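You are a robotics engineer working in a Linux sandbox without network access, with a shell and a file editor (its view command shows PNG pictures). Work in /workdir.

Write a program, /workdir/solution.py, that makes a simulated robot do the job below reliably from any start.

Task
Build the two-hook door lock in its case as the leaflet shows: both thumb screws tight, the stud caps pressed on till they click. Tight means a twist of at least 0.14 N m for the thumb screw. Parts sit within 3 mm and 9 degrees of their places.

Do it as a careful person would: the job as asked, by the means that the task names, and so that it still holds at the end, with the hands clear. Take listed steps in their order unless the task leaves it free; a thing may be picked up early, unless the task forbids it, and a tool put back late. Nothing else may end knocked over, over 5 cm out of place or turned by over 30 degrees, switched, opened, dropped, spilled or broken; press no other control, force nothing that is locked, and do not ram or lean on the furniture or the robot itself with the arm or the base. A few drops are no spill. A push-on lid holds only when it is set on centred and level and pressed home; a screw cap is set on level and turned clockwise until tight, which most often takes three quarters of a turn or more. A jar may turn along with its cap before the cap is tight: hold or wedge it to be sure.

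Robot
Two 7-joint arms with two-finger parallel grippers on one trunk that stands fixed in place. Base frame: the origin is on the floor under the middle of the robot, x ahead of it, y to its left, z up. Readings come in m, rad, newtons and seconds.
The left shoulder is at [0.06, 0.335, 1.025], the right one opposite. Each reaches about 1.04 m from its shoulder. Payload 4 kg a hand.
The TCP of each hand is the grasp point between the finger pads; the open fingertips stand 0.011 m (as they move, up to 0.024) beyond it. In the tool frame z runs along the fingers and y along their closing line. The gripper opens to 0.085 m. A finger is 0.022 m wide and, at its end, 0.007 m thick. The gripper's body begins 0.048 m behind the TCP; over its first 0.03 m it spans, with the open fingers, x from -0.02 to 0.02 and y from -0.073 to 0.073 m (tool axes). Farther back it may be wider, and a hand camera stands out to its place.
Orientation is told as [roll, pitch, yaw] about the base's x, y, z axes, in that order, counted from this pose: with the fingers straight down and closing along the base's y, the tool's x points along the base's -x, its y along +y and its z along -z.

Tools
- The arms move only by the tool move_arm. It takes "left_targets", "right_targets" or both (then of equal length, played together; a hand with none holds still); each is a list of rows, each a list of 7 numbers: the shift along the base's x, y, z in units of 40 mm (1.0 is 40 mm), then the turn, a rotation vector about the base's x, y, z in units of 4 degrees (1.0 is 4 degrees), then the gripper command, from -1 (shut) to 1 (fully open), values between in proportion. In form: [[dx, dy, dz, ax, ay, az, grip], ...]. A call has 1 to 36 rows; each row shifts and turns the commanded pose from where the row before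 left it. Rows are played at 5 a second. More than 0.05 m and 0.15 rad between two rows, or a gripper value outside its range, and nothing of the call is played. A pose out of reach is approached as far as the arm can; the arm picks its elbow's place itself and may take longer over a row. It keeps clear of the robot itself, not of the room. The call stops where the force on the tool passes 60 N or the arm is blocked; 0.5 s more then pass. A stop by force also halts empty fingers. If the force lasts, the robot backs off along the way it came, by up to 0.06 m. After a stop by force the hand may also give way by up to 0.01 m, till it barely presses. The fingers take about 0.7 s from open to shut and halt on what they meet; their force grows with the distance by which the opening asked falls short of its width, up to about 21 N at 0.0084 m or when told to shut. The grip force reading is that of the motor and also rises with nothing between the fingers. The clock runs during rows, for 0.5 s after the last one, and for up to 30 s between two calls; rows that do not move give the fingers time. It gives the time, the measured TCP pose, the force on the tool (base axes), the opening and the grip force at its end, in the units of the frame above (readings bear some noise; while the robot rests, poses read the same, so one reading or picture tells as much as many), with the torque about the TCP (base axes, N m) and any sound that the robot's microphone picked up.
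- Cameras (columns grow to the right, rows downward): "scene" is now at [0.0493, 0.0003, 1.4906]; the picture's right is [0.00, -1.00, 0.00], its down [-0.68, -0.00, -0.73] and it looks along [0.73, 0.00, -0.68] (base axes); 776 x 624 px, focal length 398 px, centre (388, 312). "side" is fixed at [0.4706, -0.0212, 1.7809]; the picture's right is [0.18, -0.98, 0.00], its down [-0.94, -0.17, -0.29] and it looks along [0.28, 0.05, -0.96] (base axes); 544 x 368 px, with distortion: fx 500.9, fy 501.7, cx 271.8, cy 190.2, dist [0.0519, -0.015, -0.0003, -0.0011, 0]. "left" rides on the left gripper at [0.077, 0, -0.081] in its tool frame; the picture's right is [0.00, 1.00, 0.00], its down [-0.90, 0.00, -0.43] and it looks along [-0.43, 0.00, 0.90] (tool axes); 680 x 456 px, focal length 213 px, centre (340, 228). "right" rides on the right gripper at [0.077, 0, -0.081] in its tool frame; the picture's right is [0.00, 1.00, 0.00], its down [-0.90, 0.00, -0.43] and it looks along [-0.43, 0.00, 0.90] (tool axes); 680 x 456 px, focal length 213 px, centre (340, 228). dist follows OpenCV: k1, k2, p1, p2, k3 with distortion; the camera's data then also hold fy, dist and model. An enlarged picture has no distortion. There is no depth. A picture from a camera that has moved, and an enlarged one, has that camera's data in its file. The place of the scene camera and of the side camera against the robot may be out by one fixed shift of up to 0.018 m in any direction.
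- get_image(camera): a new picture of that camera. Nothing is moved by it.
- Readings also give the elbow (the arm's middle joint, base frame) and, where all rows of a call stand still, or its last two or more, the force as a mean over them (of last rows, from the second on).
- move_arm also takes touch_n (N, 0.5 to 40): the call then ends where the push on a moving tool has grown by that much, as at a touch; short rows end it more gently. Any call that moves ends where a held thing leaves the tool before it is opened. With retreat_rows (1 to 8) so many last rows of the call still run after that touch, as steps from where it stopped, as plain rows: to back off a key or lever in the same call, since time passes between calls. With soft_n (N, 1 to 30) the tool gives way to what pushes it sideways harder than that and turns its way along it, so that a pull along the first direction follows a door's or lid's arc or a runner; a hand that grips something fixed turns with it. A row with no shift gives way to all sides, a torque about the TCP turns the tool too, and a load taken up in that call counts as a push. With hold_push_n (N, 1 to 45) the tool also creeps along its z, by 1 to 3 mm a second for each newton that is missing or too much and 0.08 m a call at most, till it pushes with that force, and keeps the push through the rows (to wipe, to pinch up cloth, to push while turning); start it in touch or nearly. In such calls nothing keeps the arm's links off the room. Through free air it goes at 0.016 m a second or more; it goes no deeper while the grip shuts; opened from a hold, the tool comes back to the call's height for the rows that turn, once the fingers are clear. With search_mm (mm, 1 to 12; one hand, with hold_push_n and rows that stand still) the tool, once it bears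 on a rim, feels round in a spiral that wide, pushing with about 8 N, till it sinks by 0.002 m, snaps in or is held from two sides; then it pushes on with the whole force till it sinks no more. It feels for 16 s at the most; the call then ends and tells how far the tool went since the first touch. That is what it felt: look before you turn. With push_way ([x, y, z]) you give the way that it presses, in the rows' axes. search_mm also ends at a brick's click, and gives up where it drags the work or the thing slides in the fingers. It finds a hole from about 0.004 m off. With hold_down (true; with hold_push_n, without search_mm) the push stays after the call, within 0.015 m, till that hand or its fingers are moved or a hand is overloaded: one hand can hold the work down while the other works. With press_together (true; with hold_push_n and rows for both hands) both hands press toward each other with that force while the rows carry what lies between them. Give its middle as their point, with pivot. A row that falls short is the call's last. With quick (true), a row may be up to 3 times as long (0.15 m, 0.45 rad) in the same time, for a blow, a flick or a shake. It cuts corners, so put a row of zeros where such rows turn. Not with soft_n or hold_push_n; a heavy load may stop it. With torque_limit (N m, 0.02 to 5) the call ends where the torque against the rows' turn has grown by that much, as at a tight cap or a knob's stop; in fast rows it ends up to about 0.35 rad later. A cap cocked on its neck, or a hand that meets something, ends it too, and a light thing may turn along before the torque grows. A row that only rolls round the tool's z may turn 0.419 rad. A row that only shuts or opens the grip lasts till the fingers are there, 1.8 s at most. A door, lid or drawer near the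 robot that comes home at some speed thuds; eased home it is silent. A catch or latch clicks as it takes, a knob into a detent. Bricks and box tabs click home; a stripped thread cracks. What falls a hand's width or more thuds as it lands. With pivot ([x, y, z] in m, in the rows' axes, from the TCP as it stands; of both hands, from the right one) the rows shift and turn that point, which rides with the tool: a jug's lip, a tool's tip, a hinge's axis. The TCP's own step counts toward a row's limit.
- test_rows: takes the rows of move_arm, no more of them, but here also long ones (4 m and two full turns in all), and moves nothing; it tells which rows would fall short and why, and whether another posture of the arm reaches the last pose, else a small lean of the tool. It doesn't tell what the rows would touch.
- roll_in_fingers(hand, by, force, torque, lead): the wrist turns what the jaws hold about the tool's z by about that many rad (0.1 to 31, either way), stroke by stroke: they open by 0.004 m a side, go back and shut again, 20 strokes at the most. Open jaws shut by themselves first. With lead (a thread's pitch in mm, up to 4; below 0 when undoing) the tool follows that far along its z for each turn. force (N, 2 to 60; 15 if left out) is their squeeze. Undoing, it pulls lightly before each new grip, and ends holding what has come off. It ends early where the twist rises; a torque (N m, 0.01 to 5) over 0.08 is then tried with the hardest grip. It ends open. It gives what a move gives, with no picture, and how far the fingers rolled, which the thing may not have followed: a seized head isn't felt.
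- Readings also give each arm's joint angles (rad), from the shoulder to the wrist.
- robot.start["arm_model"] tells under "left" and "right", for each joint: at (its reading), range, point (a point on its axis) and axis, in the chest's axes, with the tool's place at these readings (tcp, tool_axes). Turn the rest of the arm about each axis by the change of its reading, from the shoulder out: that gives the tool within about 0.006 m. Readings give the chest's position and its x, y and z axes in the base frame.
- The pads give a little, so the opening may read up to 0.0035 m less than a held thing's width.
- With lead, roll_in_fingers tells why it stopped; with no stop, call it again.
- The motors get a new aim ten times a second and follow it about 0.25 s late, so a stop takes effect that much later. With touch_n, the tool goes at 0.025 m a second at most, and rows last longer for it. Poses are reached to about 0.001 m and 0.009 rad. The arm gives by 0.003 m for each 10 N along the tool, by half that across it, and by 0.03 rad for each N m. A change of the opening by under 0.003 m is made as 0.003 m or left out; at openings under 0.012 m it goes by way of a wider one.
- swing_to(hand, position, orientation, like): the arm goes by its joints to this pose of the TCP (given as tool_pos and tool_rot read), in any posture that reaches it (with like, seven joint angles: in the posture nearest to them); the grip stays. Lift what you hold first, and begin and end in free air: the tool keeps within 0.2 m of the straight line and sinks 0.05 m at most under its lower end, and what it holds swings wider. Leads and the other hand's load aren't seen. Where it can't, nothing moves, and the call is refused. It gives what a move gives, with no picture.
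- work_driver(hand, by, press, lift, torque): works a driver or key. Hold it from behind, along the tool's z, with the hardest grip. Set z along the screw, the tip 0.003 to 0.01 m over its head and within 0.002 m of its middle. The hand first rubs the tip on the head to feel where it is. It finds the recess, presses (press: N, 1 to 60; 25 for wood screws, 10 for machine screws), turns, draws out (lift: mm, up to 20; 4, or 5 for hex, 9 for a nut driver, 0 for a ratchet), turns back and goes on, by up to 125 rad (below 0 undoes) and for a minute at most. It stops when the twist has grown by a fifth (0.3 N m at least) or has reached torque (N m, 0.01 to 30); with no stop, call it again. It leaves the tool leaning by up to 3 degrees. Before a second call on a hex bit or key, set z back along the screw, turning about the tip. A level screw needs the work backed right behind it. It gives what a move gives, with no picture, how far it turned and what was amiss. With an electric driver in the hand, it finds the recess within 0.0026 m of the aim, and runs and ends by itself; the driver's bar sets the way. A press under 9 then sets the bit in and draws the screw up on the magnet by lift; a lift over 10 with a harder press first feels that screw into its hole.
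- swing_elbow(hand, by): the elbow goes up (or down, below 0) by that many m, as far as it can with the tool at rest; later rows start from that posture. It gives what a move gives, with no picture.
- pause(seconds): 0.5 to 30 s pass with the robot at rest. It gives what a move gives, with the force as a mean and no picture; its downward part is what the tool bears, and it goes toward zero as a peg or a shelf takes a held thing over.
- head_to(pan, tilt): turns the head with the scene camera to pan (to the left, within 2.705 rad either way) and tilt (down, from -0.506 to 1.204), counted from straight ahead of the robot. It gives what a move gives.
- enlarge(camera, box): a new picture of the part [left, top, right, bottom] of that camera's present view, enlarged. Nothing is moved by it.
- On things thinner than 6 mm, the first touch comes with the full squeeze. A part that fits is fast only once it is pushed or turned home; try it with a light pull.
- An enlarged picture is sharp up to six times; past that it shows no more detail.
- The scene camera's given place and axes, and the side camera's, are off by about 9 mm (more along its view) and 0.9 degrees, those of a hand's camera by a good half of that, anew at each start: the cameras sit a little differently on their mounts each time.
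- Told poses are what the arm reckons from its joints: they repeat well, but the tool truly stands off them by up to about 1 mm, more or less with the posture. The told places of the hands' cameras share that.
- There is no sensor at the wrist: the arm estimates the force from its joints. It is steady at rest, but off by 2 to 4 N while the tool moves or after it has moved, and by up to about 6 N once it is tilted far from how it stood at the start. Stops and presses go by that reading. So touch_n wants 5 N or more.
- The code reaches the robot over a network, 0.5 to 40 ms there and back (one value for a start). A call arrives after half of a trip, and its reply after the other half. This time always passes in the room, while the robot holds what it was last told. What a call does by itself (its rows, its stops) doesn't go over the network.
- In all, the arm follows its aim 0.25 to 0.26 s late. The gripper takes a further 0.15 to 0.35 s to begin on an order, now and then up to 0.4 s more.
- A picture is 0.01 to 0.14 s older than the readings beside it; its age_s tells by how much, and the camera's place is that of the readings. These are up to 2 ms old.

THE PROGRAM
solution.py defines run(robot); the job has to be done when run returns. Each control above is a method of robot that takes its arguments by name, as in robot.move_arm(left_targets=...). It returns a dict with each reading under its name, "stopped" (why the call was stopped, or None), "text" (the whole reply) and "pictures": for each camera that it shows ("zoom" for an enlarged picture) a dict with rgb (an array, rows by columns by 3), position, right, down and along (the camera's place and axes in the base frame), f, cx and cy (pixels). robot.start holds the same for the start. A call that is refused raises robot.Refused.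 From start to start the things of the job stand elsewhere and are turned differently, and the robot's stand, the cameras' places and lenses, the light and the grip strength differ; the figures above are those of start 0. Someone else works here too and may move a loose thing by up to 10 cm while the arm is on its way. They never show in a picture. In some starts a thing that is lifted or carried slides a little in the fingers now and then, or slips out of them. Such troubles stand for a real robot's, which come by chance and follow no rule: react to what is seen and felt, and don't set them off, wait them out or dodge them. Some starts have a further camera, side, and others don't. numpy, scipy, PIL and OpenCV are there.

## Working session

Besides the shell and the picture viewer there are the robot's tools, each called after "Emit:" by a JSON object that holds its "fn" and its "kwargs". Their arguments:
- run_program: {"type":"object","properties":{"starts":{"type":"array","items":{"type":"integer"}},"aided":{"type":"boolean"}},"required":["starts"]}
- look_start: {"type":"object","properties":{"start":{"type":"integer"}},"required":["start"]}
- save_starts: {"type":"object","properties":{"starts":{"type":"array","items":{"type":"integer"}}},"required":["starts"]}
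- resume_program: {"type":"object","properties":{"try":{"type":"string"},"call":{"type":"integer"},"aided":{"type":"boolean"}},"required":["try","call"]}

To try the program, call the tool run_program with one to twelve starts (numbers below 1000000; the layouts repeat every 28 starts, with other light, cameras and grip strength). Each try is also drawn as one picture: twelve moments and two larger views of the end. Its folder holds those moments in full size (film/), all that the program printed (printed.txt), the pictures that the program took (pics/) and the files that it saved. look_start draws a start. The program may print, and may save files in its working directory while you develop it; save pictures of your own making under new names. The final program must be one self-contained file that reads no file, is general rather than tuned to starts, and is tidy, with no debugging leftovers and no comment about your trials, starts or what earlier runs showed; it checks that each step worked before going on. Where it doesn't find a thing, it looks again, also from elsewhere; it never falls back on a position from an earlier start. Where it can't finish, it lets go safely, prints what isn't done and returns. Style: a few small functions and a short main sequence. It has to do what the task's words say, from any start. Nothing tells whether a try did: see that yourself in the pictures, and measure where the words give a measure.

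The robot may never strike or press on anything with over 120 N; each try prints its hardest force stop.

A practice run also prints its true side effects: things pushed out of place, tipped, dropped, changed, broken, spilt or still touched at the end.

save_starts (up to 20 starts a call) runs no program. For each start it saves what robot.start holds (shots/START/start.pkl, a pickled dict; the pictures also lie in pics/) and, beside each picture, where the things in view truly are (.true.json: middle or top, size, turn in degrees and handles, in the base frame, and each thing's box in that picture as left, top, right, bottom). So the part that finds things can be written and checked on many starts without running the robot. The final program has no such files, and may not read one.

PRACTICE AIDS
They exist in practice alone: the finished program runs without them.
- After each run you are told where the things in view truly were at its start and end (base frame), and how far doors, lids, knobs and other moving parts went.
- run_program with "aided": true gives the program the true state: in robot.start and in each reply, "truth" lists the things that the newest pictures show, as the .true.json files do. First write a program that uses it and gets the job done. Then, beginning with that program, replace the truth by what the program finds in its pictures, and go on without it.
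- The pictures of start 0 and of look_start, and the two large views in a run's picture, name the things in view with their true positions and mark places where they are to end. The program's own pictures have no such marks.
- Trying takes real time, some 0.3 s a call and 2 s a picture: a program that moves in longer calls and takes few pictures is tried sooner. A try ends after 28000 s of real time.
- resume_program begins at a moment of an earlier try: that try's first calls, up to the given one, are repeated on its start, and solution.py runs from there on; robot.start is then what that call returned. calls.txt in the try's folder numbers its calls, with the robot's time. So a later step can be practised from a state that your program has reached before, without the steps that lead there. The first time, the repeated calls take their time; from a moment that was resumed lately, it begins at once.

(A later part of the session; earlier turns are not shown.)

View /workdir/tmp/a.png

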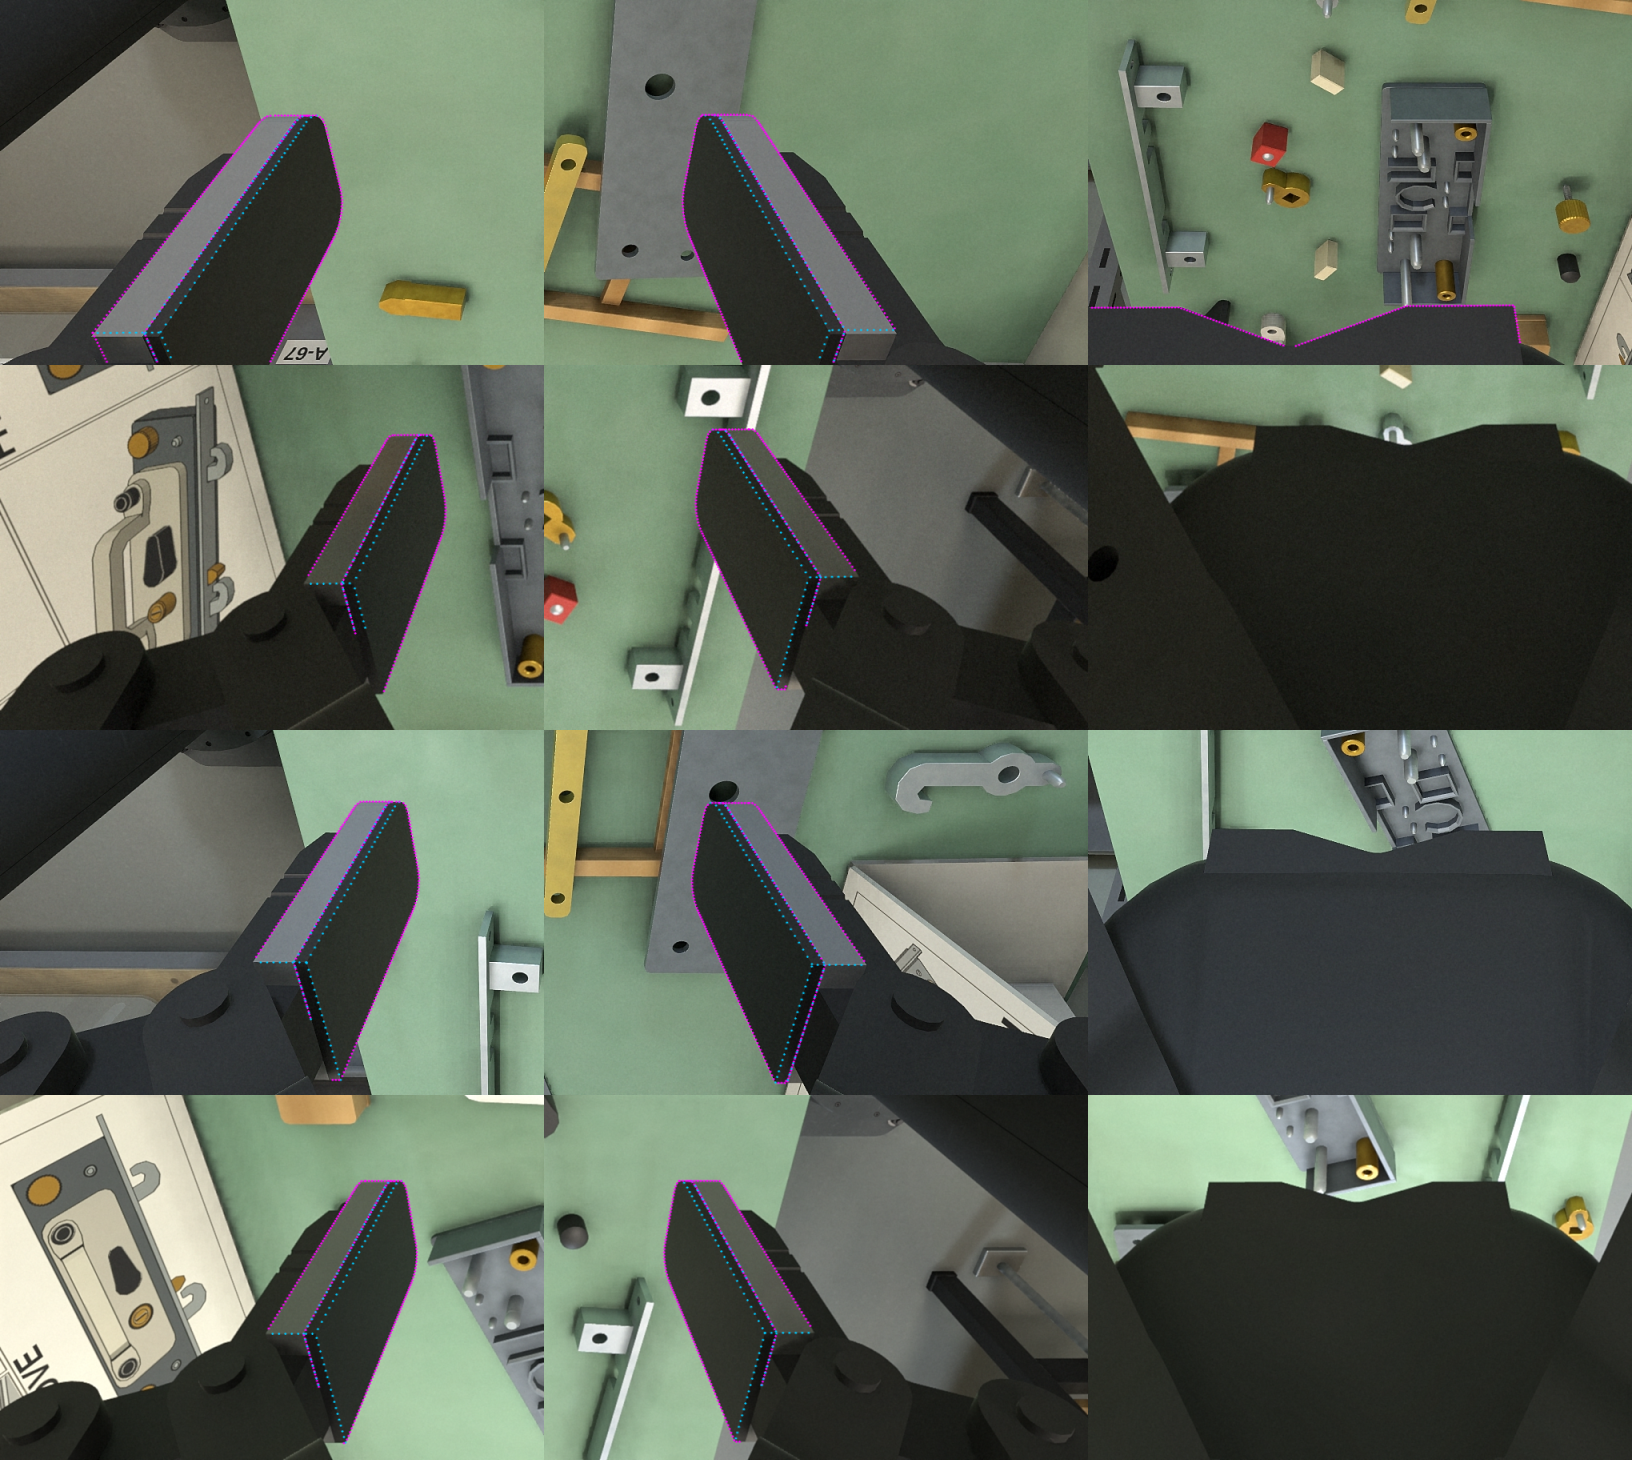

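```bash
cd /workdir && ls -la . src dev runs && cat build.sh && cat src/00_head.py src/10_geometry.py
```

```text
.:
total 52
drwxr-xr-x  9 agent agent 4096 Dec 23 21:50 .
drwxr-xr-x 22 root  root  4096 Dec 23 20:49 ..
-rwxr-xr-x  1 agent agent  316 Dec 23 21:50 build.sh
drwxr-xr-x  2 agent agent 4096 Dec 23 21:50 dev
-rw-r--r--  1 agent agent  632 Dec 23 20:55 mont.py
drwxr-xr-x  2 agent agent 4096 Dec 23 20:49 pics
drwxr-xr-x 25 agent agent 4096 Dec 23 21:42 runs
drwxr-xr-x 16 agent agent 4096 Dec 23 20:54 shots
-rw-r--r--  1 agent agent 3795 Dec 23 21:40 solution.py
drwxr-xr-x  2 agent agent 4096 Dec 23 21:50 src
drwxr-xr-x  3 agent agent 4096 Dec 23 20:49 start0
drwxr-xr-x  2 agent agent 4096 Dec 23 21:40 tmp

dev:
total 96
drwxr-xr-x 2 agent agent 4096 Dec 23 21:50 .
drwxr-xr-x 9 agent agent 4096 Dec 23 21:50 ..
-rw-r--r-- 1 agent agent 2254 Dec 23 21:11 ba.py
-rw-r--r-- 1 agent agent 1255 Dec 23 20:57 ex1.py
-rw-r--r-- 1 agent agent 2391 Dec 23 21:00 ex2.py
-rw-r--r-- 1 agent agent 1192 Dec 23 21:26 ex3.py
-rw-r--r-- 1 agent agent 1731 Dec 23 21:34 ex4.py
-rw-r--r-- 1 agent agent  789 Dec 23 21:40 ex5.py
-rw-r--r-- 1 agent agent 3006 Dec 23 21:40 exlib.py
-rw-r--r-- 1 agent agent 3790 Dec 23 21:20 he.py
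-rw-r--r-- 1 agent agent  293 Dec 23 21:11 he0.pkl
-rw-r--r-- 1 agent agent  293 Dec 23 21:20 he1.pkl
-rw-r--r-- 1 agent agent 1457 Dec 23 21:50 lib.py
-rw-r--r-- 1 agent agent 4669 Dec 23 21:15 meas.py
-rw-r--r-- 1 agent agent 4117 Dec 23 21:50 mounts.pkl
-rw-r--r-- 1 agent agent 5976 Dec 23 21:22 pm.py
-rw-r--r-- 1 agent agent 1441 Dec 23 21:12 rect.py
-rw-r--r-- 1 agent agent  793 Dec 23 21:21 rig.py
-rw-r--r-- 1 agent agent 2932 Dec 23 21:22 rigfit.py
-rw-r--r-- 1 agent agent  441 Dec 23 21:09 show.py
-rw-r--r-- 1 agent agent 1142 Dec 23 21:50 t_cal.py

runs:
total 100
drwxr-xr-x 25 agent agent 4096 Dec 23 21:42 .
drwxr-xr-x  9 agent agent 4096 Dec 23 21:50 ..
drwxr-xr-x  4 agent agent 4096 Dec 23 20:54 002_start0
drwxr-xr-x  4 agent agent 4096 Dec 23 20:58 003_start0
drwxr-xr-x  4 agent agent 4096 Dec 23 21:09 004_start0
drwxr-xr-x  4 agent agent 4096 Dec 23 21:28 005_start0
drwxr-xr-x  4 agent agent 4096 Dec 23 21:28 005_start1
drwxr-xr-x  4 agent agent 4096 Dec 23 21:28 005_start2
drwxr-xr-x  4 agent agent 4096 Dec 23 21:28 005_start3
drwxr-xr-x  4 agent agent 4096 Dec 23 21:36 006_start0
drwxr-xr-x  4 agent agent 4096 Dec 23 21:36 006_start1
drwxr-xr-x  4 agent agent 4096 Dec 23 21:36 006_start2
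drwxr-xr-x  4 agent agent 4096 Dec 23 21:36 006_start3
drwxr-xr-x  4 agent agent 4096 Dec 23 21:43 007_start0
drwxr-xr-x  4 agent agent 4096 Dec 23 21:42 007_start1
drwxr-xr-x  4 agent agent 4096 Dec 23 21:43 007_start10
drwxr-xr-x  4 agent agent 4096 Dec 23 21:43 007_start13
drwxr-xr-x  4 agent agent 4096 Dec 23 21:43 007_start2
drwxr-xr-x  4 agent agent 4096 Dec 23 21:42 007_start3
drwxr-xr-x  4 agent agent 4096 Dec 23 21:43 007_start4
drwxr-xr-x  4 agent agent 4096 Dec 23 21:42 007_start5
drwxr-xr-x  4 agent agent 4096 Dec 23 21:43 007_start6
drwxr-xr-x  4 agent agent 4096 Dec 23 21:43 007_start7
drwxr-xr-x  4 agent agent 4096 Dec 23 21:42 007_start8
drwxr-xr-x  4 agent agent 4096 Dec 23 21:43 007_start9

src:
total 44
drwxr-xr-x 2 agent agent 4096 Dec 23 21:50 .
drwxr-xr-x 9 agent agent 4096 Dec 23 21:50 ..
-rw-r--r-- 1 agent agent  353 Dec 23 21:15 00_head.py
-rw-r--r-- 1 agent agent 7274 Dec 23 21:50 10_geometry.py
-rw-r--r-- 1 agent agent 4526 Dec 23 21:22 20_parts.py
-rw-r--r-- 1 agent agent 1858 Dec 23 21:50 25_gripper.py
-rw-r--r-- 1 agent agent 9627 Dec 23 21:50 30_vision.py
#!/bin/sh
# build.sh [extra dev files...] : joins src/*.py (and any dev additions) into solution.py
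cd /workdir && python - "$@" <<'PY'
import glob,sys
open('solution.py','w').write('\n\n'.join(open(f).read().strip('\n')+'\n' for f in sorted(glob.glob('src/*.py'))+sys.argv[1:]))
PY
python -m py_compile solution.py
"""Builds the two-hook door lock. Lengths are in mm and angles in degrees unless a name says otherwise."""
import itertools
from dataclasses import dataclass, field
from functools import cached_property

import cv2
import numpy as np
from numpy.linalg import inv, norm
from scipy import ndimage
from scipy.spatial.transform import Rotation

VOXEL = 0.5
# ---------------------------------------------------------------- poses and solids

def pose(xyz=(0, 0, 0), yaw=0.0, rot=None):
    """A 4 x 4 pose from a place and either a yaw or a rotation matrix."""
    T = np.eye(4)
    T[:3, :3] = turn((0, 0, yaw)) if rot is None else rot
    T[:3, 3] = xyz
    return T


def turn(vector):
    return Rotation.from_rotvec(np.array(vector, float), degrees=True).as_matrix()


def turn_vector(rot):
    return Rotation.from_matrix(rot[:3, :3]).as_rotvec(degrees=True)


def apply(T, points):
    return np.asarray(points, float) @ T[:3, :3].T + T[:3, 3]


def nudge(T, step):
    """T shifted by step[:3] and turned about its own origin by step[3:]."""
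    return pose(T[:3, 3] + step[:3], rot=turn(step[3:]) @ T[:3, :3])


def offset(T, origin):
    """The step that nudges origin to T."""
    return np.r_[T[:3, 3] - origin[:3, 3], turn_vector(T[:3, :3] @ origin[:3, :3].T)]


def freedom(T, shifts, turns, frame=None):
    """The likely nudges of T as columns: shifts along and turns about the axes of a frame (the base's, at T)."""
    frame = pose(T[:3, 3]) if frame is None else frame
    axes, arm = frame[:3, :3], T[:3, 3] - frame[:3, 3]
    swing = np.radians(np.cross(axes.T, arm).T)
    return np.block([[axes, swing], [np.zeros((3, 3)), axes]]) * np.r_[shifts, turns]


def unit(v):
    return v / np.maximum(norm(v, axis=-1, keepdims=True), 1e-9)


def heading(degrees):
    return np.array([np.cos(np.radians(degrees)), np.sin(np.radians(degrees))])


def bearing(v):
    return np.degrees(np.arctan2(v[1], v[0]))


def circle(r, x=0.0, y=0.0, corners=28):
    return heading(np.arange(corners) * 360 / corners).T * r + (x, y)


def rectangle(x0, x1, y0, y1, r=0.0):
    (x0, x1), (y0, y1) = sorted((x0, x1)), sorted((y0, y1))
    corners = np.array([(x1 - r, y1 - r), (x0 + r, y1 - r), (x0 + r, y0 + r), (x1 - r, y0 + r)])
    if not r:
        return corners
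    return np.array([c + r * heading(90 * k + a) for k, c in enumerate(corners) for a in (0, 30, 60, 90)])


def mirrored(half):
    """A whole outline from its half at x >= 0."""
    return np.array(list(half) + [(-x, y) for x, y in half[::-1] if x])


def box_crossing(low, high, points, way):
    """How far along its way each point's ray enters and leaves a box."""
    cuts = np.stack([(low - points) / (way + 1e-9), (high - points) / (way + 1e-9)])
    return np.maximum(cuts.min(0).max(-1), 0.5), cuts.max(0).min(-1)


class Solid:
    """An outline drawn out from low to high along an axis, whose place in the outline z then takes.

    top and foot are (height, inset) of a taper at that end; a hole takes material away."""

    def __init__(self, outline, low, high, top=None, foot=None, hole=False, along="z"):
        outline = np.array(outline, float)
        x, y = outline.T
        if (np.sum(x * np.roll(y, -1) - y * np.roll(x, -1)) < 0) != hole:
            outline = outline[::-1]
        outward = unit(np.roll(outline, -1, 0) - outline)[:, ::-1] * (1, -1)
        before = np.roll(outward, 1, 0)
        mitre = (outward + before) / (1 + np.sum(outward * before, 1))[:, None]
        levels = [(low, foot[1]), (low + foot[0], 0)] if foot else [(low, 0)]
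        levels += [(high - top[0], 0), (high, top[1])] if top else [(high, 0)]
        self.rings = np.array([np.c_[outline - mitre * inset, np.full(len(x), z)] for z, inset in levels])
        self.hole, self.axes = hole, {"x": [2, 1, 0], "y": [0, 2, 1], "z": [0, 1, 2]}[along]

    def edges(self):
        """The edges as (start, end, normal of one face, normal of the other); of a hole, only its upper rim."""
        here, ahead = self.rings, np.roll(self.rings, -1, 1)
        sides = unit(np.cross(ahead[:-1] - here[:-1], here[1:] - here[:-1]))
        cap = np.broadcast_to((0.0, 0.0, 1.0), here[:1].shape)
        faces = np.concatenate([-cap, sides, cap])
        around = np.stack([here, ahead, faces[:-1], faces[1:]], 2)
        upright = np.stack([here[:-1], here[1:], sides, np.roll(sides, 1, 1)], 2)
        edges = around[-1] if self.hole else np.concatenate([around, upright])
        return edges.reshape(-1, 4, 3)[..., self.axes]

    def draw(self, mask, project):
        """Draws the solid's silhouette into a mask."""
        rings = np.round(project(self.rings[..., self.axes]) * 16).astype(np.int32)
        walls = np.stack([rings[0], np.roll(rings[0], 1, 0), np.roll(rings[-1], 1, 0), rings[-1]], 1)
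        for face in (*rings, *walls):
            cv2.fillPoly(mask, [face], 1, shift=4)

    def stamp(self, filled, corner):
        """Draws the solid into a voxel grid."""
        grid = filled.transpose(self.axes)
        rings = (self.rings - corner[self.axes]) / VOXEL
        heights = rings[:, 0, 2]
        for k in range(max(0, round(heights[0]) - self.hole), min(grid.shape[2], round(heights[-1]) + 1 + self.hole)):
            at = np.interp(k, heights, np.arange(len(rings)))
            below = min(int(at), len(rings) - 2)
            outline = rings[below] + (at - below) * (rings[below + 1] - rings[below])
            mask = np.zeros(grid.shape[:2], np.uint8)
            cv2.fillPoly(mask, [np.round(outline[:, 1::-1] * 16).astype(np.int32)], 1, shift=4)
            grid[:, :, k][mask > 0] = not self.hole


class Shape:
    """A rigid body made of solids, with its edges, its inside and points on its skin."""

    def __init__(self, *solids):
        self.solids = solids
        self.edges = np.concatenate([s.edges() for s in solids])
        one, other = self.edges[:, 2], self.edges[:, 3]
        self.sharp = (np.sum(one * other, 1) < 0.6) | (np.maximum(one[:, 2], other[:, 2]) > 0.999)
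        self.low, self.high = self.edges[:, 0].min(0), self.edges[:, 0].max(0)
        self.middle, self.radius = (self.low + self.high) / 2, norm(self.high - self.low) / 2
        self.corner = self.low - 2 * VOXEL
        self.corners = np.array(list(itertools.product(*zip(self.low, self.high))))

    @cached_property
    def filled(self):
        grid = np.zeros(np.ceil((self.high - self.corner) / VOXEL).astype(int) + 3, bool)
        for solid in self.solids:
            solid.stamp(grid, self.corner)
        return grid

    @cached_property
    def core(self):
        return ndimage.binary_erosion(self.filled)

    @cached_property
    def skin(self):
        cells = np.argwhere(self.filled & ~self.core)
        cells = cells[np.random.default_rng(0).permutation(len(cells))]
        points = cells[np.unique(cells // 4, axis=0, return_index=True)[1]] * VOXEL + self.corner
        return np.clip(points, self.low, self.high)

    def hides(self, points, eye):
        """Which of the points lie behind this body as seen from the eye (all in its frame)."""
        way = unit(eye - points)
        enter, leave = box_crossing(self.low, self.high, points, way)
        hidden = np.zeros(len(points), bool)
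        crossing = np.flatnonzero(leave > enter)
        if len(crossing):
            steps = np.linspace(enter[crossing], leave[crossing], int(min(70, (leave - enter).max() / 0.7)) + 2)
            cells = np.round((points[crossing] + steps[..., None] * way[crossing] - self.corner) / VOXEL).astype(int)
            hidden[crossing] = self.core[cells[..., 0], cells[..., 1], cells[..., 2]].any(0)
        return hidden
```

```bash
cd /workdir && cat src/20_parts.py src/25_gripper.py src/30_vision.py
```

```text
# ---------------------------------------------------------------- the shapes of the parts

BEVEL = (0.3, 0.3)
BOTH = (-1, 1)


def pin(r, x, y, low, high, taper=(3.0, 1.2)):
    return Solid(circle(r, x, y), low, high, top=taper)


def bore(r, x, y, low, high):
    return Solid(circle(r, x, y), low, high, hole=True)


def block(x0, x1, y0, y1, low, high, r=0.0, **kind):
    return Solid(rectangle(x0, x1, y0, y1, r), low, high, **kind)


def case_shape():
    solids = [block(-110, 110, -31, 31, 0, 3, r=4, top=BEVEL), block(-20, 20, 28, 31, 0, 7.5, top=BEVEL),
              block(18, 40, -22.3, 1.3, 3, 6), block(19.6, 38.4, -20.7, -0.3, 3, 6, hole=True),
              block(-37.4, -20.6, -25, 4.3, 3, 6), block(-35.8, -22.2, -25, 2.7, 3, 6, hole=True),
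              Solid(circle(14.8, 0, -5, 14), 3, 6), Solid(circle(13.4, 0, -5, 14), 3, 6, hole=True)]
    for s in BOTH:
        solids += [block(20 * s, 110 * s, 28, 31, 0, 21, top=BEVEL), block(107 * s, 110 * s, -26.5, 31, 0, 21, top=BEVEL),
                   block(20.3 * s, 43.7 * s, 16.7, 28, 3, 6), block(21.9 * s, 42.1 * s, 18.3, 27.5, 3, 6, hole=True),
                   pin(6.5, 96 * s, 17, 3, 21, (0.5, 0.5)), bore(2.8, 96 * s, 17, 9, 21),
                   pin(3.5, 92 * s, -11, 3, 29), pin(4, 58 * s, -5, 3, 19.5)]
        solids += [pin(2, x * s, y, 3, 9, (2.5, 1)) for x, y in ((8.7, 13), (49.3, -22), (66.7, -22))]
    return Shape(*solids)


CRANK = [(6, 9.6), (6, 17), (4.2, 21.2), (0, 23)]


def hook_shape():
    boss = mirrored([(6, -9.6), (9.2, -6.3), (11, -2.3), (11, 2.3), (9.2, 6.3)] + CRANK)
    claw = [(-6, -38), (-2.9, -44), (4.1, -47), (13, -46), (19, -41), (21, -34), (20, -29.1), (14.1, -29.1),
            (13, -35), (10, -37), (6, -35)]
    return Shape(Solid(list(boss) + claw, 0, 9, top=BEVEL), bore(4.5, 0, 0, 0, 9), pin(2.5, 0, 17, 9, 17))


def hub_shape():
    disc = [(2, -11.8), (5.8, -10.5), (9, -7.9), (11.1, -4.4), (11.9, -0.5), (11.4, 3.4), (9.7, 6.9), (7, 9.5)]
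    return Shape(Solid(mirrored(disc + CRANK), 0, 9, top=BEVEL), block(-4.65, 4.65, -4.65, 4.65, 0, 9, hole=True),
                 pin(2.5, 0, 17, 9, 17))


def faceplate_shape():
    outline = [(125, 0), (125, 18), (-125, 18), (-125, 0)]
    for x, height in ((-58, 10), (-29, 12), (58, 10)):
        outline += [(x - 7, 0), (x - 7, height), (x + 7, height), (x + 7, 0)]
    solids = [Solid(outline, -20, -16, along="y")]
    for s in BOTH:
        solids += [block(82 * s, 102 * s, -16, 10, 0, 12), bore(4.05, 92 * s, 0, 0, 12)]
    return Shape(*solids)


def cover_shape():
    solids = [block(-110, 110, -29, 29, 0, 3, r=4, top=BEVEL), bore(6.5, 0, -7, 0, 3)]
    for s in BOTH:
        solids += [bore(3.3, 96 * s, 15, 0, 3), bore(4.1, 92 * s, -13, 0, 3), pin(3, 62 * s, 16, 3, 28, (3, 1))]
    return Shape(*solids)


def backplate_shape():
    return Shape(block(-76, 76, -24, 24, 0, 9, r=9, top=(0.5, 0.5)), bore(6.5, 0, -10, 0, 9), bore(9, -32, -8, 0, 9),
                 bore(3.55, -62, 13, 0, 9), bore(3.55, 62, 13, 0, 9))


def handle_shape():
    arch = mirrored([(34, 41.8), (42, 38.2), (46, 30), (47, 0), (36.3, 0), (34, 25), (29.2, 29.6)])
    foot = mirrored([(7.2, 44.3), (9, 54), (9, 62), (7.8, 66.5), (4.5, 69.8), (0, 71)])[:, ::-1]
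    solids = [Solid(arch, -7, 7, top=(1, 1), foot=(1, 1), along="y")]
    for s in BOTH:
        solids += [Solid(foot * (s, 1), 0, 8, top=(0.5, 0.5)), bore(3.55, 62 * s, 0, 0, 8)]
    return Shape(*solids)


def lever_shape():
    half = [(0, -9.5), (4.7, -8.2), (8.2, -4.7), (9.5, 0), (8.1, 5.1), (5, 28), (2.4, 31)]
    return Shape(Solid(mirrored(half)[:, ::-1], 0, 16, top=(0.6, 0.6)))


SHAPES = {
    "case": case_shape(), "hook": hook_shape(), "hub": hub_shape(), "faceplate": faceplate_shape(),
    "cover": cover_shape(), "backplate": backplate_shape(), "handle": handle_shape(), "lever": lever_shape(),
    "plunger": Shape(Solid(mirrored([(2, -21), (6, -15), (6, 21)]), 0, 11, top=BEVEL)),
    "detent": Shape(block(-8, 8, -9, 9, 0, 13.5, top=(0.5, 0.5), foot=(0.5, 0.5))),
    "guide": Shape(block(-9, 9, -4, 4, 0, 15.8, top=(0.5, 0.5), foot=(0.5, 0.5))),
    "bar": Shape(block(-70, 70, -6.5, 6.5, 0, 6, r=4.5, top=BEVEL), *(bore(3.35, x, 0, 0, 6) for x in (-58, 0, 58))),
    "screw": Shape(Solid(circle(9.9), 11, 22, top=(0.7, 0.7), foot=(0.7, 0.7)), Solid(circle(2.5), 0, 11)),
    "spindle": Shape(block(-4, 4, -4, 4, 0, 43, top=(2, 1.5))),
    "cylinder": Shape(Solid(circle(8.5), 0, 22, top=(0.7, 0.7), foot=(1.5, 1))),
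    "cap": Shape(Solid(circle(7), 0, 11, top=(0.9, 2))),
}
# ---------------------------------------------------------------- the gripper, in its tool frame

FULLY_OPEN = 85.2
PAD_WIDTH, PAD_LENGTH, PAD_THICKNESS = 22.0, 37.5, 6.6


def fingertip(opening):
    """How far the fingertips stand beyond the TCP."""
    return np.sqrt(57.49 ** 2 - (opening / 2 - 5.7) ** 2) - 33


def gripper_boxes(narrow, wide=None):
    """(low, high) corners of boxes round the hand while its opening goes from narrow to wide."""
    inner, outer, tip = narrow / 2, (narrow if wide is None else wide) / 2, fingertip(narrow)
    finger = np.array([[(-11, inner, tip - PAD_LENGTH), (11, outer + PAD_THICKNESS, tip)],
                       [(-11, inner, tip - 45), (11, outer + 13, tip - 9)],
                       [(-20, inner, -85), (20, outer + 32, tip - 37)]])
    body = [[(-22, -73, -85), (22, 73, -48)], [(-45, -60, -330), (45, 60, -68)], [(52, -24, -115), (104, 24, -52)],
            [(-62, -24, -155), (-35, 24, -95)], [(0, -48, -215), (100, 48, -150)]]
    return np.concatenate([finger, np.sort(finger * (1, -1, 1), axis=1), body])


def open_fingers_shape():
    """The open pads and the palm, on which a hand's camera is gauged."""
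    corner = [(6.28, 6.28) + 4.72 * heading(a) for a in (0, 22.5, 45, 67.5, 90)]
    pad = mirrored([(11, -26.58)] + corner)
    palm = mirrored([(15.16, -55), (15.16, -49.57), (7.79, -49.57), (0, -51.64)])[:, ::-1]
    layers = [sorted((inner * s, outer * s)) for s in BOTH for inner, outer in ((42.76, 44.33), (44.33, 49.4))]
    return Shape(*(Solid(pad, *layer, along="y") for layer in layers), Solid(palm, 8.47, 11.47, along="x"))


OPEN_FINGERS = open_fingers_shape()
KNUCKLES = np.array([[(-15, 47, -50), (15, 62, -29)], [(-15, -62, -50), (15, -47, -29)], [(-15, 36, -60), (15, 62, -38)],
                     [(-15, -62, -60), (15, -36, -38)], [(-20, -25, -75), (20, 25, -54.5)]])
# ---------------------------------------------------------------- fitting shapes to pictures

TABLE_COLOUR = np.array([120.0, 170.0, 125.0])


def greenness(rgb, least=0.08, surely=0.16):
    """From 0 to 1: how much a colour is that of the table."""
    red, green, blue = np.moveaxis(rgb, -1, 0)
    return np.clip(((green - np.maximum(red, blue)) / (green + 15) - least) / (surely - least), 0, 1)


def balanced(rgb):
    """A picture with exposure and colour cast evened out on the table's green."""
    rgb = np.asarray(rgb, np.float32)
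    small = cv2.resize(rgb, None, fx=0.2, fy=0.2, interpolation=cv2.INTER_AREA).reshape(-1, 3)
    green = greenness(small, 0.0, 1.0)
    table = small[green > max(0.06, 0.7 * np.percentile(green, 95))]
    return rgb * (TABLE_COLOUR / np.median(table, 0)).astype(np.float32) if len(table) > 100 else rgb


class View:
    """A picture with its camera's pose, and the boxes of the hand (in the tool's frame) that stand in it."""

    def __init__(self, rgb, f, centre, camera, tool, boxes):
        self.rgb, self.f, self.centre = rgb, f, np.array(centre, float)
        self.camera, self.eye, self.tool, self.boxes = camera, camera[:3, 3], tool, boxes
        self.size = np.array(rgb.shape[1::-1])
        self.smooth = cv2.GaussianBlur(rgb, (0, 0), 0.8)

    def halved(self):
        rgb = cv2.resize(self.rgb, None, fx=0.5, fy=0.5, interpolation=cv2.INTER_AREA)
        return View(rgb, self.f / 2, (self.centre - 0.5) / 2, self.camera, self.tool, self.boxes)

    def project(self, points):
        local = (points - self.eye) @ self.camera[:3, :3]
        return self.f * local[..., :2] / np.maximum(local[..., 2:], 1.0) + self.centre

    def cast(self, pixels, height):
        """Where the rays through pixels meet the level plane at a height."""
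        pixels = (np.asarray(pixels, float) - self.centre) / self.f
        rays = np.concatenate([pixels, np.ones_like(pixels[..., :1])], -1) @ self.camera[:3, :3].T
        return self.eye + rays * (height - self.eye[2]) / np.minimum(rays[..., 2:], -0.05)

    def pixel_slopes(self, points):
        """How each point's pixel moves with the point: N x 2 x 3."""
        axes = self.camera[:3, :3].T
        local = (points - self.eye) @ axes.T
        return self.f / local[:, 2, None, None] * (axes[:2] - (local[:, :2] / local[:, 2:])[..., None] * axes[2])

    def scale(self, point):
        """Pixels per mm at a point."""
        return self.f / max(1.0, (point - self.eye) @ self.camera[:3, 2])

    def colours(self, pixels):
        flat = pixels.reshape(len(pixels), -1, 2).astype(np.float32)
        values = cv2.remap(self.smooth, flat, None, cv2.INTER_LINEAR, borderMode=cv2.BORDER_REPLICATE)
        return values.reshape(pixels.shape[:-1] + (3,))

    def shows(self, points, others=()):
        """Which points are in the picture and behind neither the hand nor the other (shape, pose) pairs."""
        pixels = self.project(points)
        shown = np.all((pixels > 3) & (pixels < self.size - 4), 1)
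        back = inv(self.tool)
        near = apply(back, points)[:, None]
        enter, leave = box_crossing(self.boxes[:, 0], self.boxes[:, 1], near, unit(apply(back, self.eye) - near))
        shown &= ~np.any(leave > enter, 1)
        for shape, T in others:
            back = inv(T)
            shown[shown] = ~shape.hides(apply(back, points[shown]), apply(back, self.eye))
        return shown

    def silhouette(self, shape, T, margin=0):
        """The shape's mask in a window round it, and that window's top left pixel."""
        pixels = self.project(apply(T, shape.corners))
        corner = np.floor(pixels.min(0)).astype(int) - margin
        mask = np.zeros(np.minimum(np.ceil(pixels.max(0)).astype(int) + margin + 1 - corner, 3000)[::-1], np.uint8)
        for solid in shape.solids:
            if not solid.hole:
                solid.draw(mask, lambda points: self.project(apply(T, points)) - corner)
        return mask, corner


@dataclass
class Contour:
    """Points on the edges of a body that a view shows, their outward normals there, and which lie on its outline."""
    view: View
    points: np.ndarray
    normals: np.ndarray
    outline: np.ndarray

    @property
    def weights(self):
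        return np.where(self.outline, 1.0, 0.5)

    def pose_slopes(self, T):
        """How far each point moves along its normal, in pixels, with a nudge of T."""
        slopes = np.einsum("ni,nij->nj", self.normals, self.view.pixel_slopes(self.points))
        return np.c_[slopes, np.radians(np.cross(self.points - T[:3, 3], slopes))]

    def edges(self, reach):
        """The picture's edges along each normal: their offsets in pixels, and strengths from 0 to 1."""
        along = np.arange(-reach - 4, reach + 5)
        across = self.normals[:, None, ::-1] * (1, -1) * np.array([-1.5, 0, 1.5])[:, None]
        line = self.view.project(self.points)[:, None] + along[:, None] * self.normals[:, None]
        profile = self.view.colours(line[:, :, None] + across[:, None]).mean(2)
        slope = norm(profile[:, 4:-2] - profile[:, 2:-4], axis=2) / 2
        left, mid, right = slope[:, :-2], slope[:, 1:-1], slope[:, 2:]
        peak = (mid > left) & (mid >= right)
        where = along[4:-4] + peak * (left - right) / np.minimum(2 * (left - 2 * mid + right), -1e-6)
        strength = peak * mid ** 2 / (mid ** 2 + 4.0 ** 2) * (mid / (ndimage.maximum_filter1d(mid, 7, axis=1) + 1e-6)) ** 2
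        green = greenness(profile)
        before, after = green[:, 1:-7], green[:, 7:-1]
        return where, strength * np.where(self.outline[:, None], 1 - 0.7 * before, 1 - 0.7 * np.minimum(before, after))


def contour(shape, T, view, others=(), spacing=3.0, most=400):
    """What a view shows of a shape's outline and sharp edges."""
    start, end, one, other = shape.edges.transpose(1, 0, 2)
    sight = apply(inv(T), view.eye) - start
    facing = (np.sum(one * sight, 1) > 0).astype(int) + (np.sum(other * sight, 1) > 0)
    seen = np.flatnonzero((facing == 1) | (facing == 2) & shape.sharp)
    a, b = apply(T, start[seen]), apply(T, end[seen])
    run = view.project(b) - view.project(a)
    length = np.minimum(norm(run, axis=1), 3000) / facing[seen] + 1e-9
    ends = np.cumsum(length)
    marks = np.arange(0, ends[-1], max(spacing, ends[-1] / (3 * most)))
    k = np.searchsorted(ends, marks)
    points = b[k] - ((ends[k] - marks) / length[k])[:, None] * (b - a)[k]
    keep = np.flatnonzero(view.shows(points, [(shape, T)] + list(others)))
    keep = keep[np.linspace(0, len(keep) - 1, min(most, len(keep))).astype(int)]
    points, k = points[keep], k[keep]
    normals = unit(run[k])[:, ::-1] * (1, -1)
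    outward = np.einsum("nij,nj->ni", view.pixel_slopes(points), (one + other)[seen[k]] @ T[:3, :3].T)
    normals *= np.where(np.sum(normals * outward, 1) < 0, -1, 1)[:, None]
    return Contour(view, points, normals, facing[seen[k]] == 1)


@dataclass
class Fit:
    """A pose, and the share of the shape's edges that the pictures bear out there."""
    pose: np.ndarray
    support: float


DRAWS = np.random.default_rng(0).normal(size=(2500, 6)) * np.linspace(0, 1.6, 2500)[:, None] ** 0.5


def best_draw(contours, T, spread, z, extent):
    """Of many poses within an extent of z, the one whose edges meet most of the pictures', and how closely they lie."""
    draws, score, gaps = extent * DRAWS, 0, []
    for c in contours:
        moves = c.pose_slopes(T) @ spread @ draws.T
        reach = int(np.clip(np.percentile(np.abs(moves[:, -200:]), 98), 4, 90))
        gaps.append(max(1.0, reach / 12))
        strength = c.edges(reach)[1]
        bell = -(np.arange(-round(2 * gaps[-1]), round(2 * gaps[-1]) + 1) / gaps[-1]) ** 2 / 6
        ridge = np.pad(ndimage.grey_dilation(strength, structure=bell[None]).clip(0), ((0, 0), (1, 1)))
        cells = np.clip(np.round(moves).astype(int) + reach + 1, 0, 2 * reach + 2)
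        score = score + c.weights @ np.take_along_axis(ridge, cells, 1)
    score = score / sum(c.weights.sum() for c in contours) - 0.004 * np.sum((z + draws) ** 2, 1)
    return z + draws[np.argmax(score)], max(gaps)


def pulled(contours, T, spread, z, blur):
    """One least-squares step of z towards the edges within about blur pixels, and the share of edges so found."""
    A, b, found = np.eye(6), -z, 0
    for c in contours:
        where, strength = c.edges(int(3 * blur) + 1)
        near = strength * np.exp(-where ** 2 / (2 * blur ** 2))
        total = near.sum(1)
        slopes = c.pose_slopes(T) @ spread
        weighted = slopes.T * c.weights * total / (total + 0.15) / (3 * blur) ** 2
        A, b = A + weighted @ slopes, b + weighted @ (np.sum(near * where, 1) / (total + 1e-9))
        found += c.weights @ near.max(1)
    return z + np.linalg.solve(A, b), found / sum(c.weights.sum() for c in contours)


def fit(shape, guess, spread, views, others=()):
    """The pose, some likely nudges (the columns of spread) from the guess, that lays a shape on the views' edges."""
    z, support, blur = np.zeros(6), 0.0, 1.0
    finest = max(1.0, 0.15 * views[0].scale(apply(guess, shape.middle)))
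    for extent in (1.0, 0.35, 0, 0, 0, 0, 0):
        T = nudge(guess, spread @ z)
        contours = [c for c in (contour(shape, T, view, others) for view in views) if len(c.points) > 11]
        if not contours:
            return Fit(guess, 0.0)
        if extent:
            z, blur = best_draw(contours, T, spread, z, extent)
            blur *= 2
        else:
            z, support = pulled(contours, T, spread, z, max(blur, finest))
            blur *= 0.6
    return Fit(nudge(guess, spread @ z), support)
```

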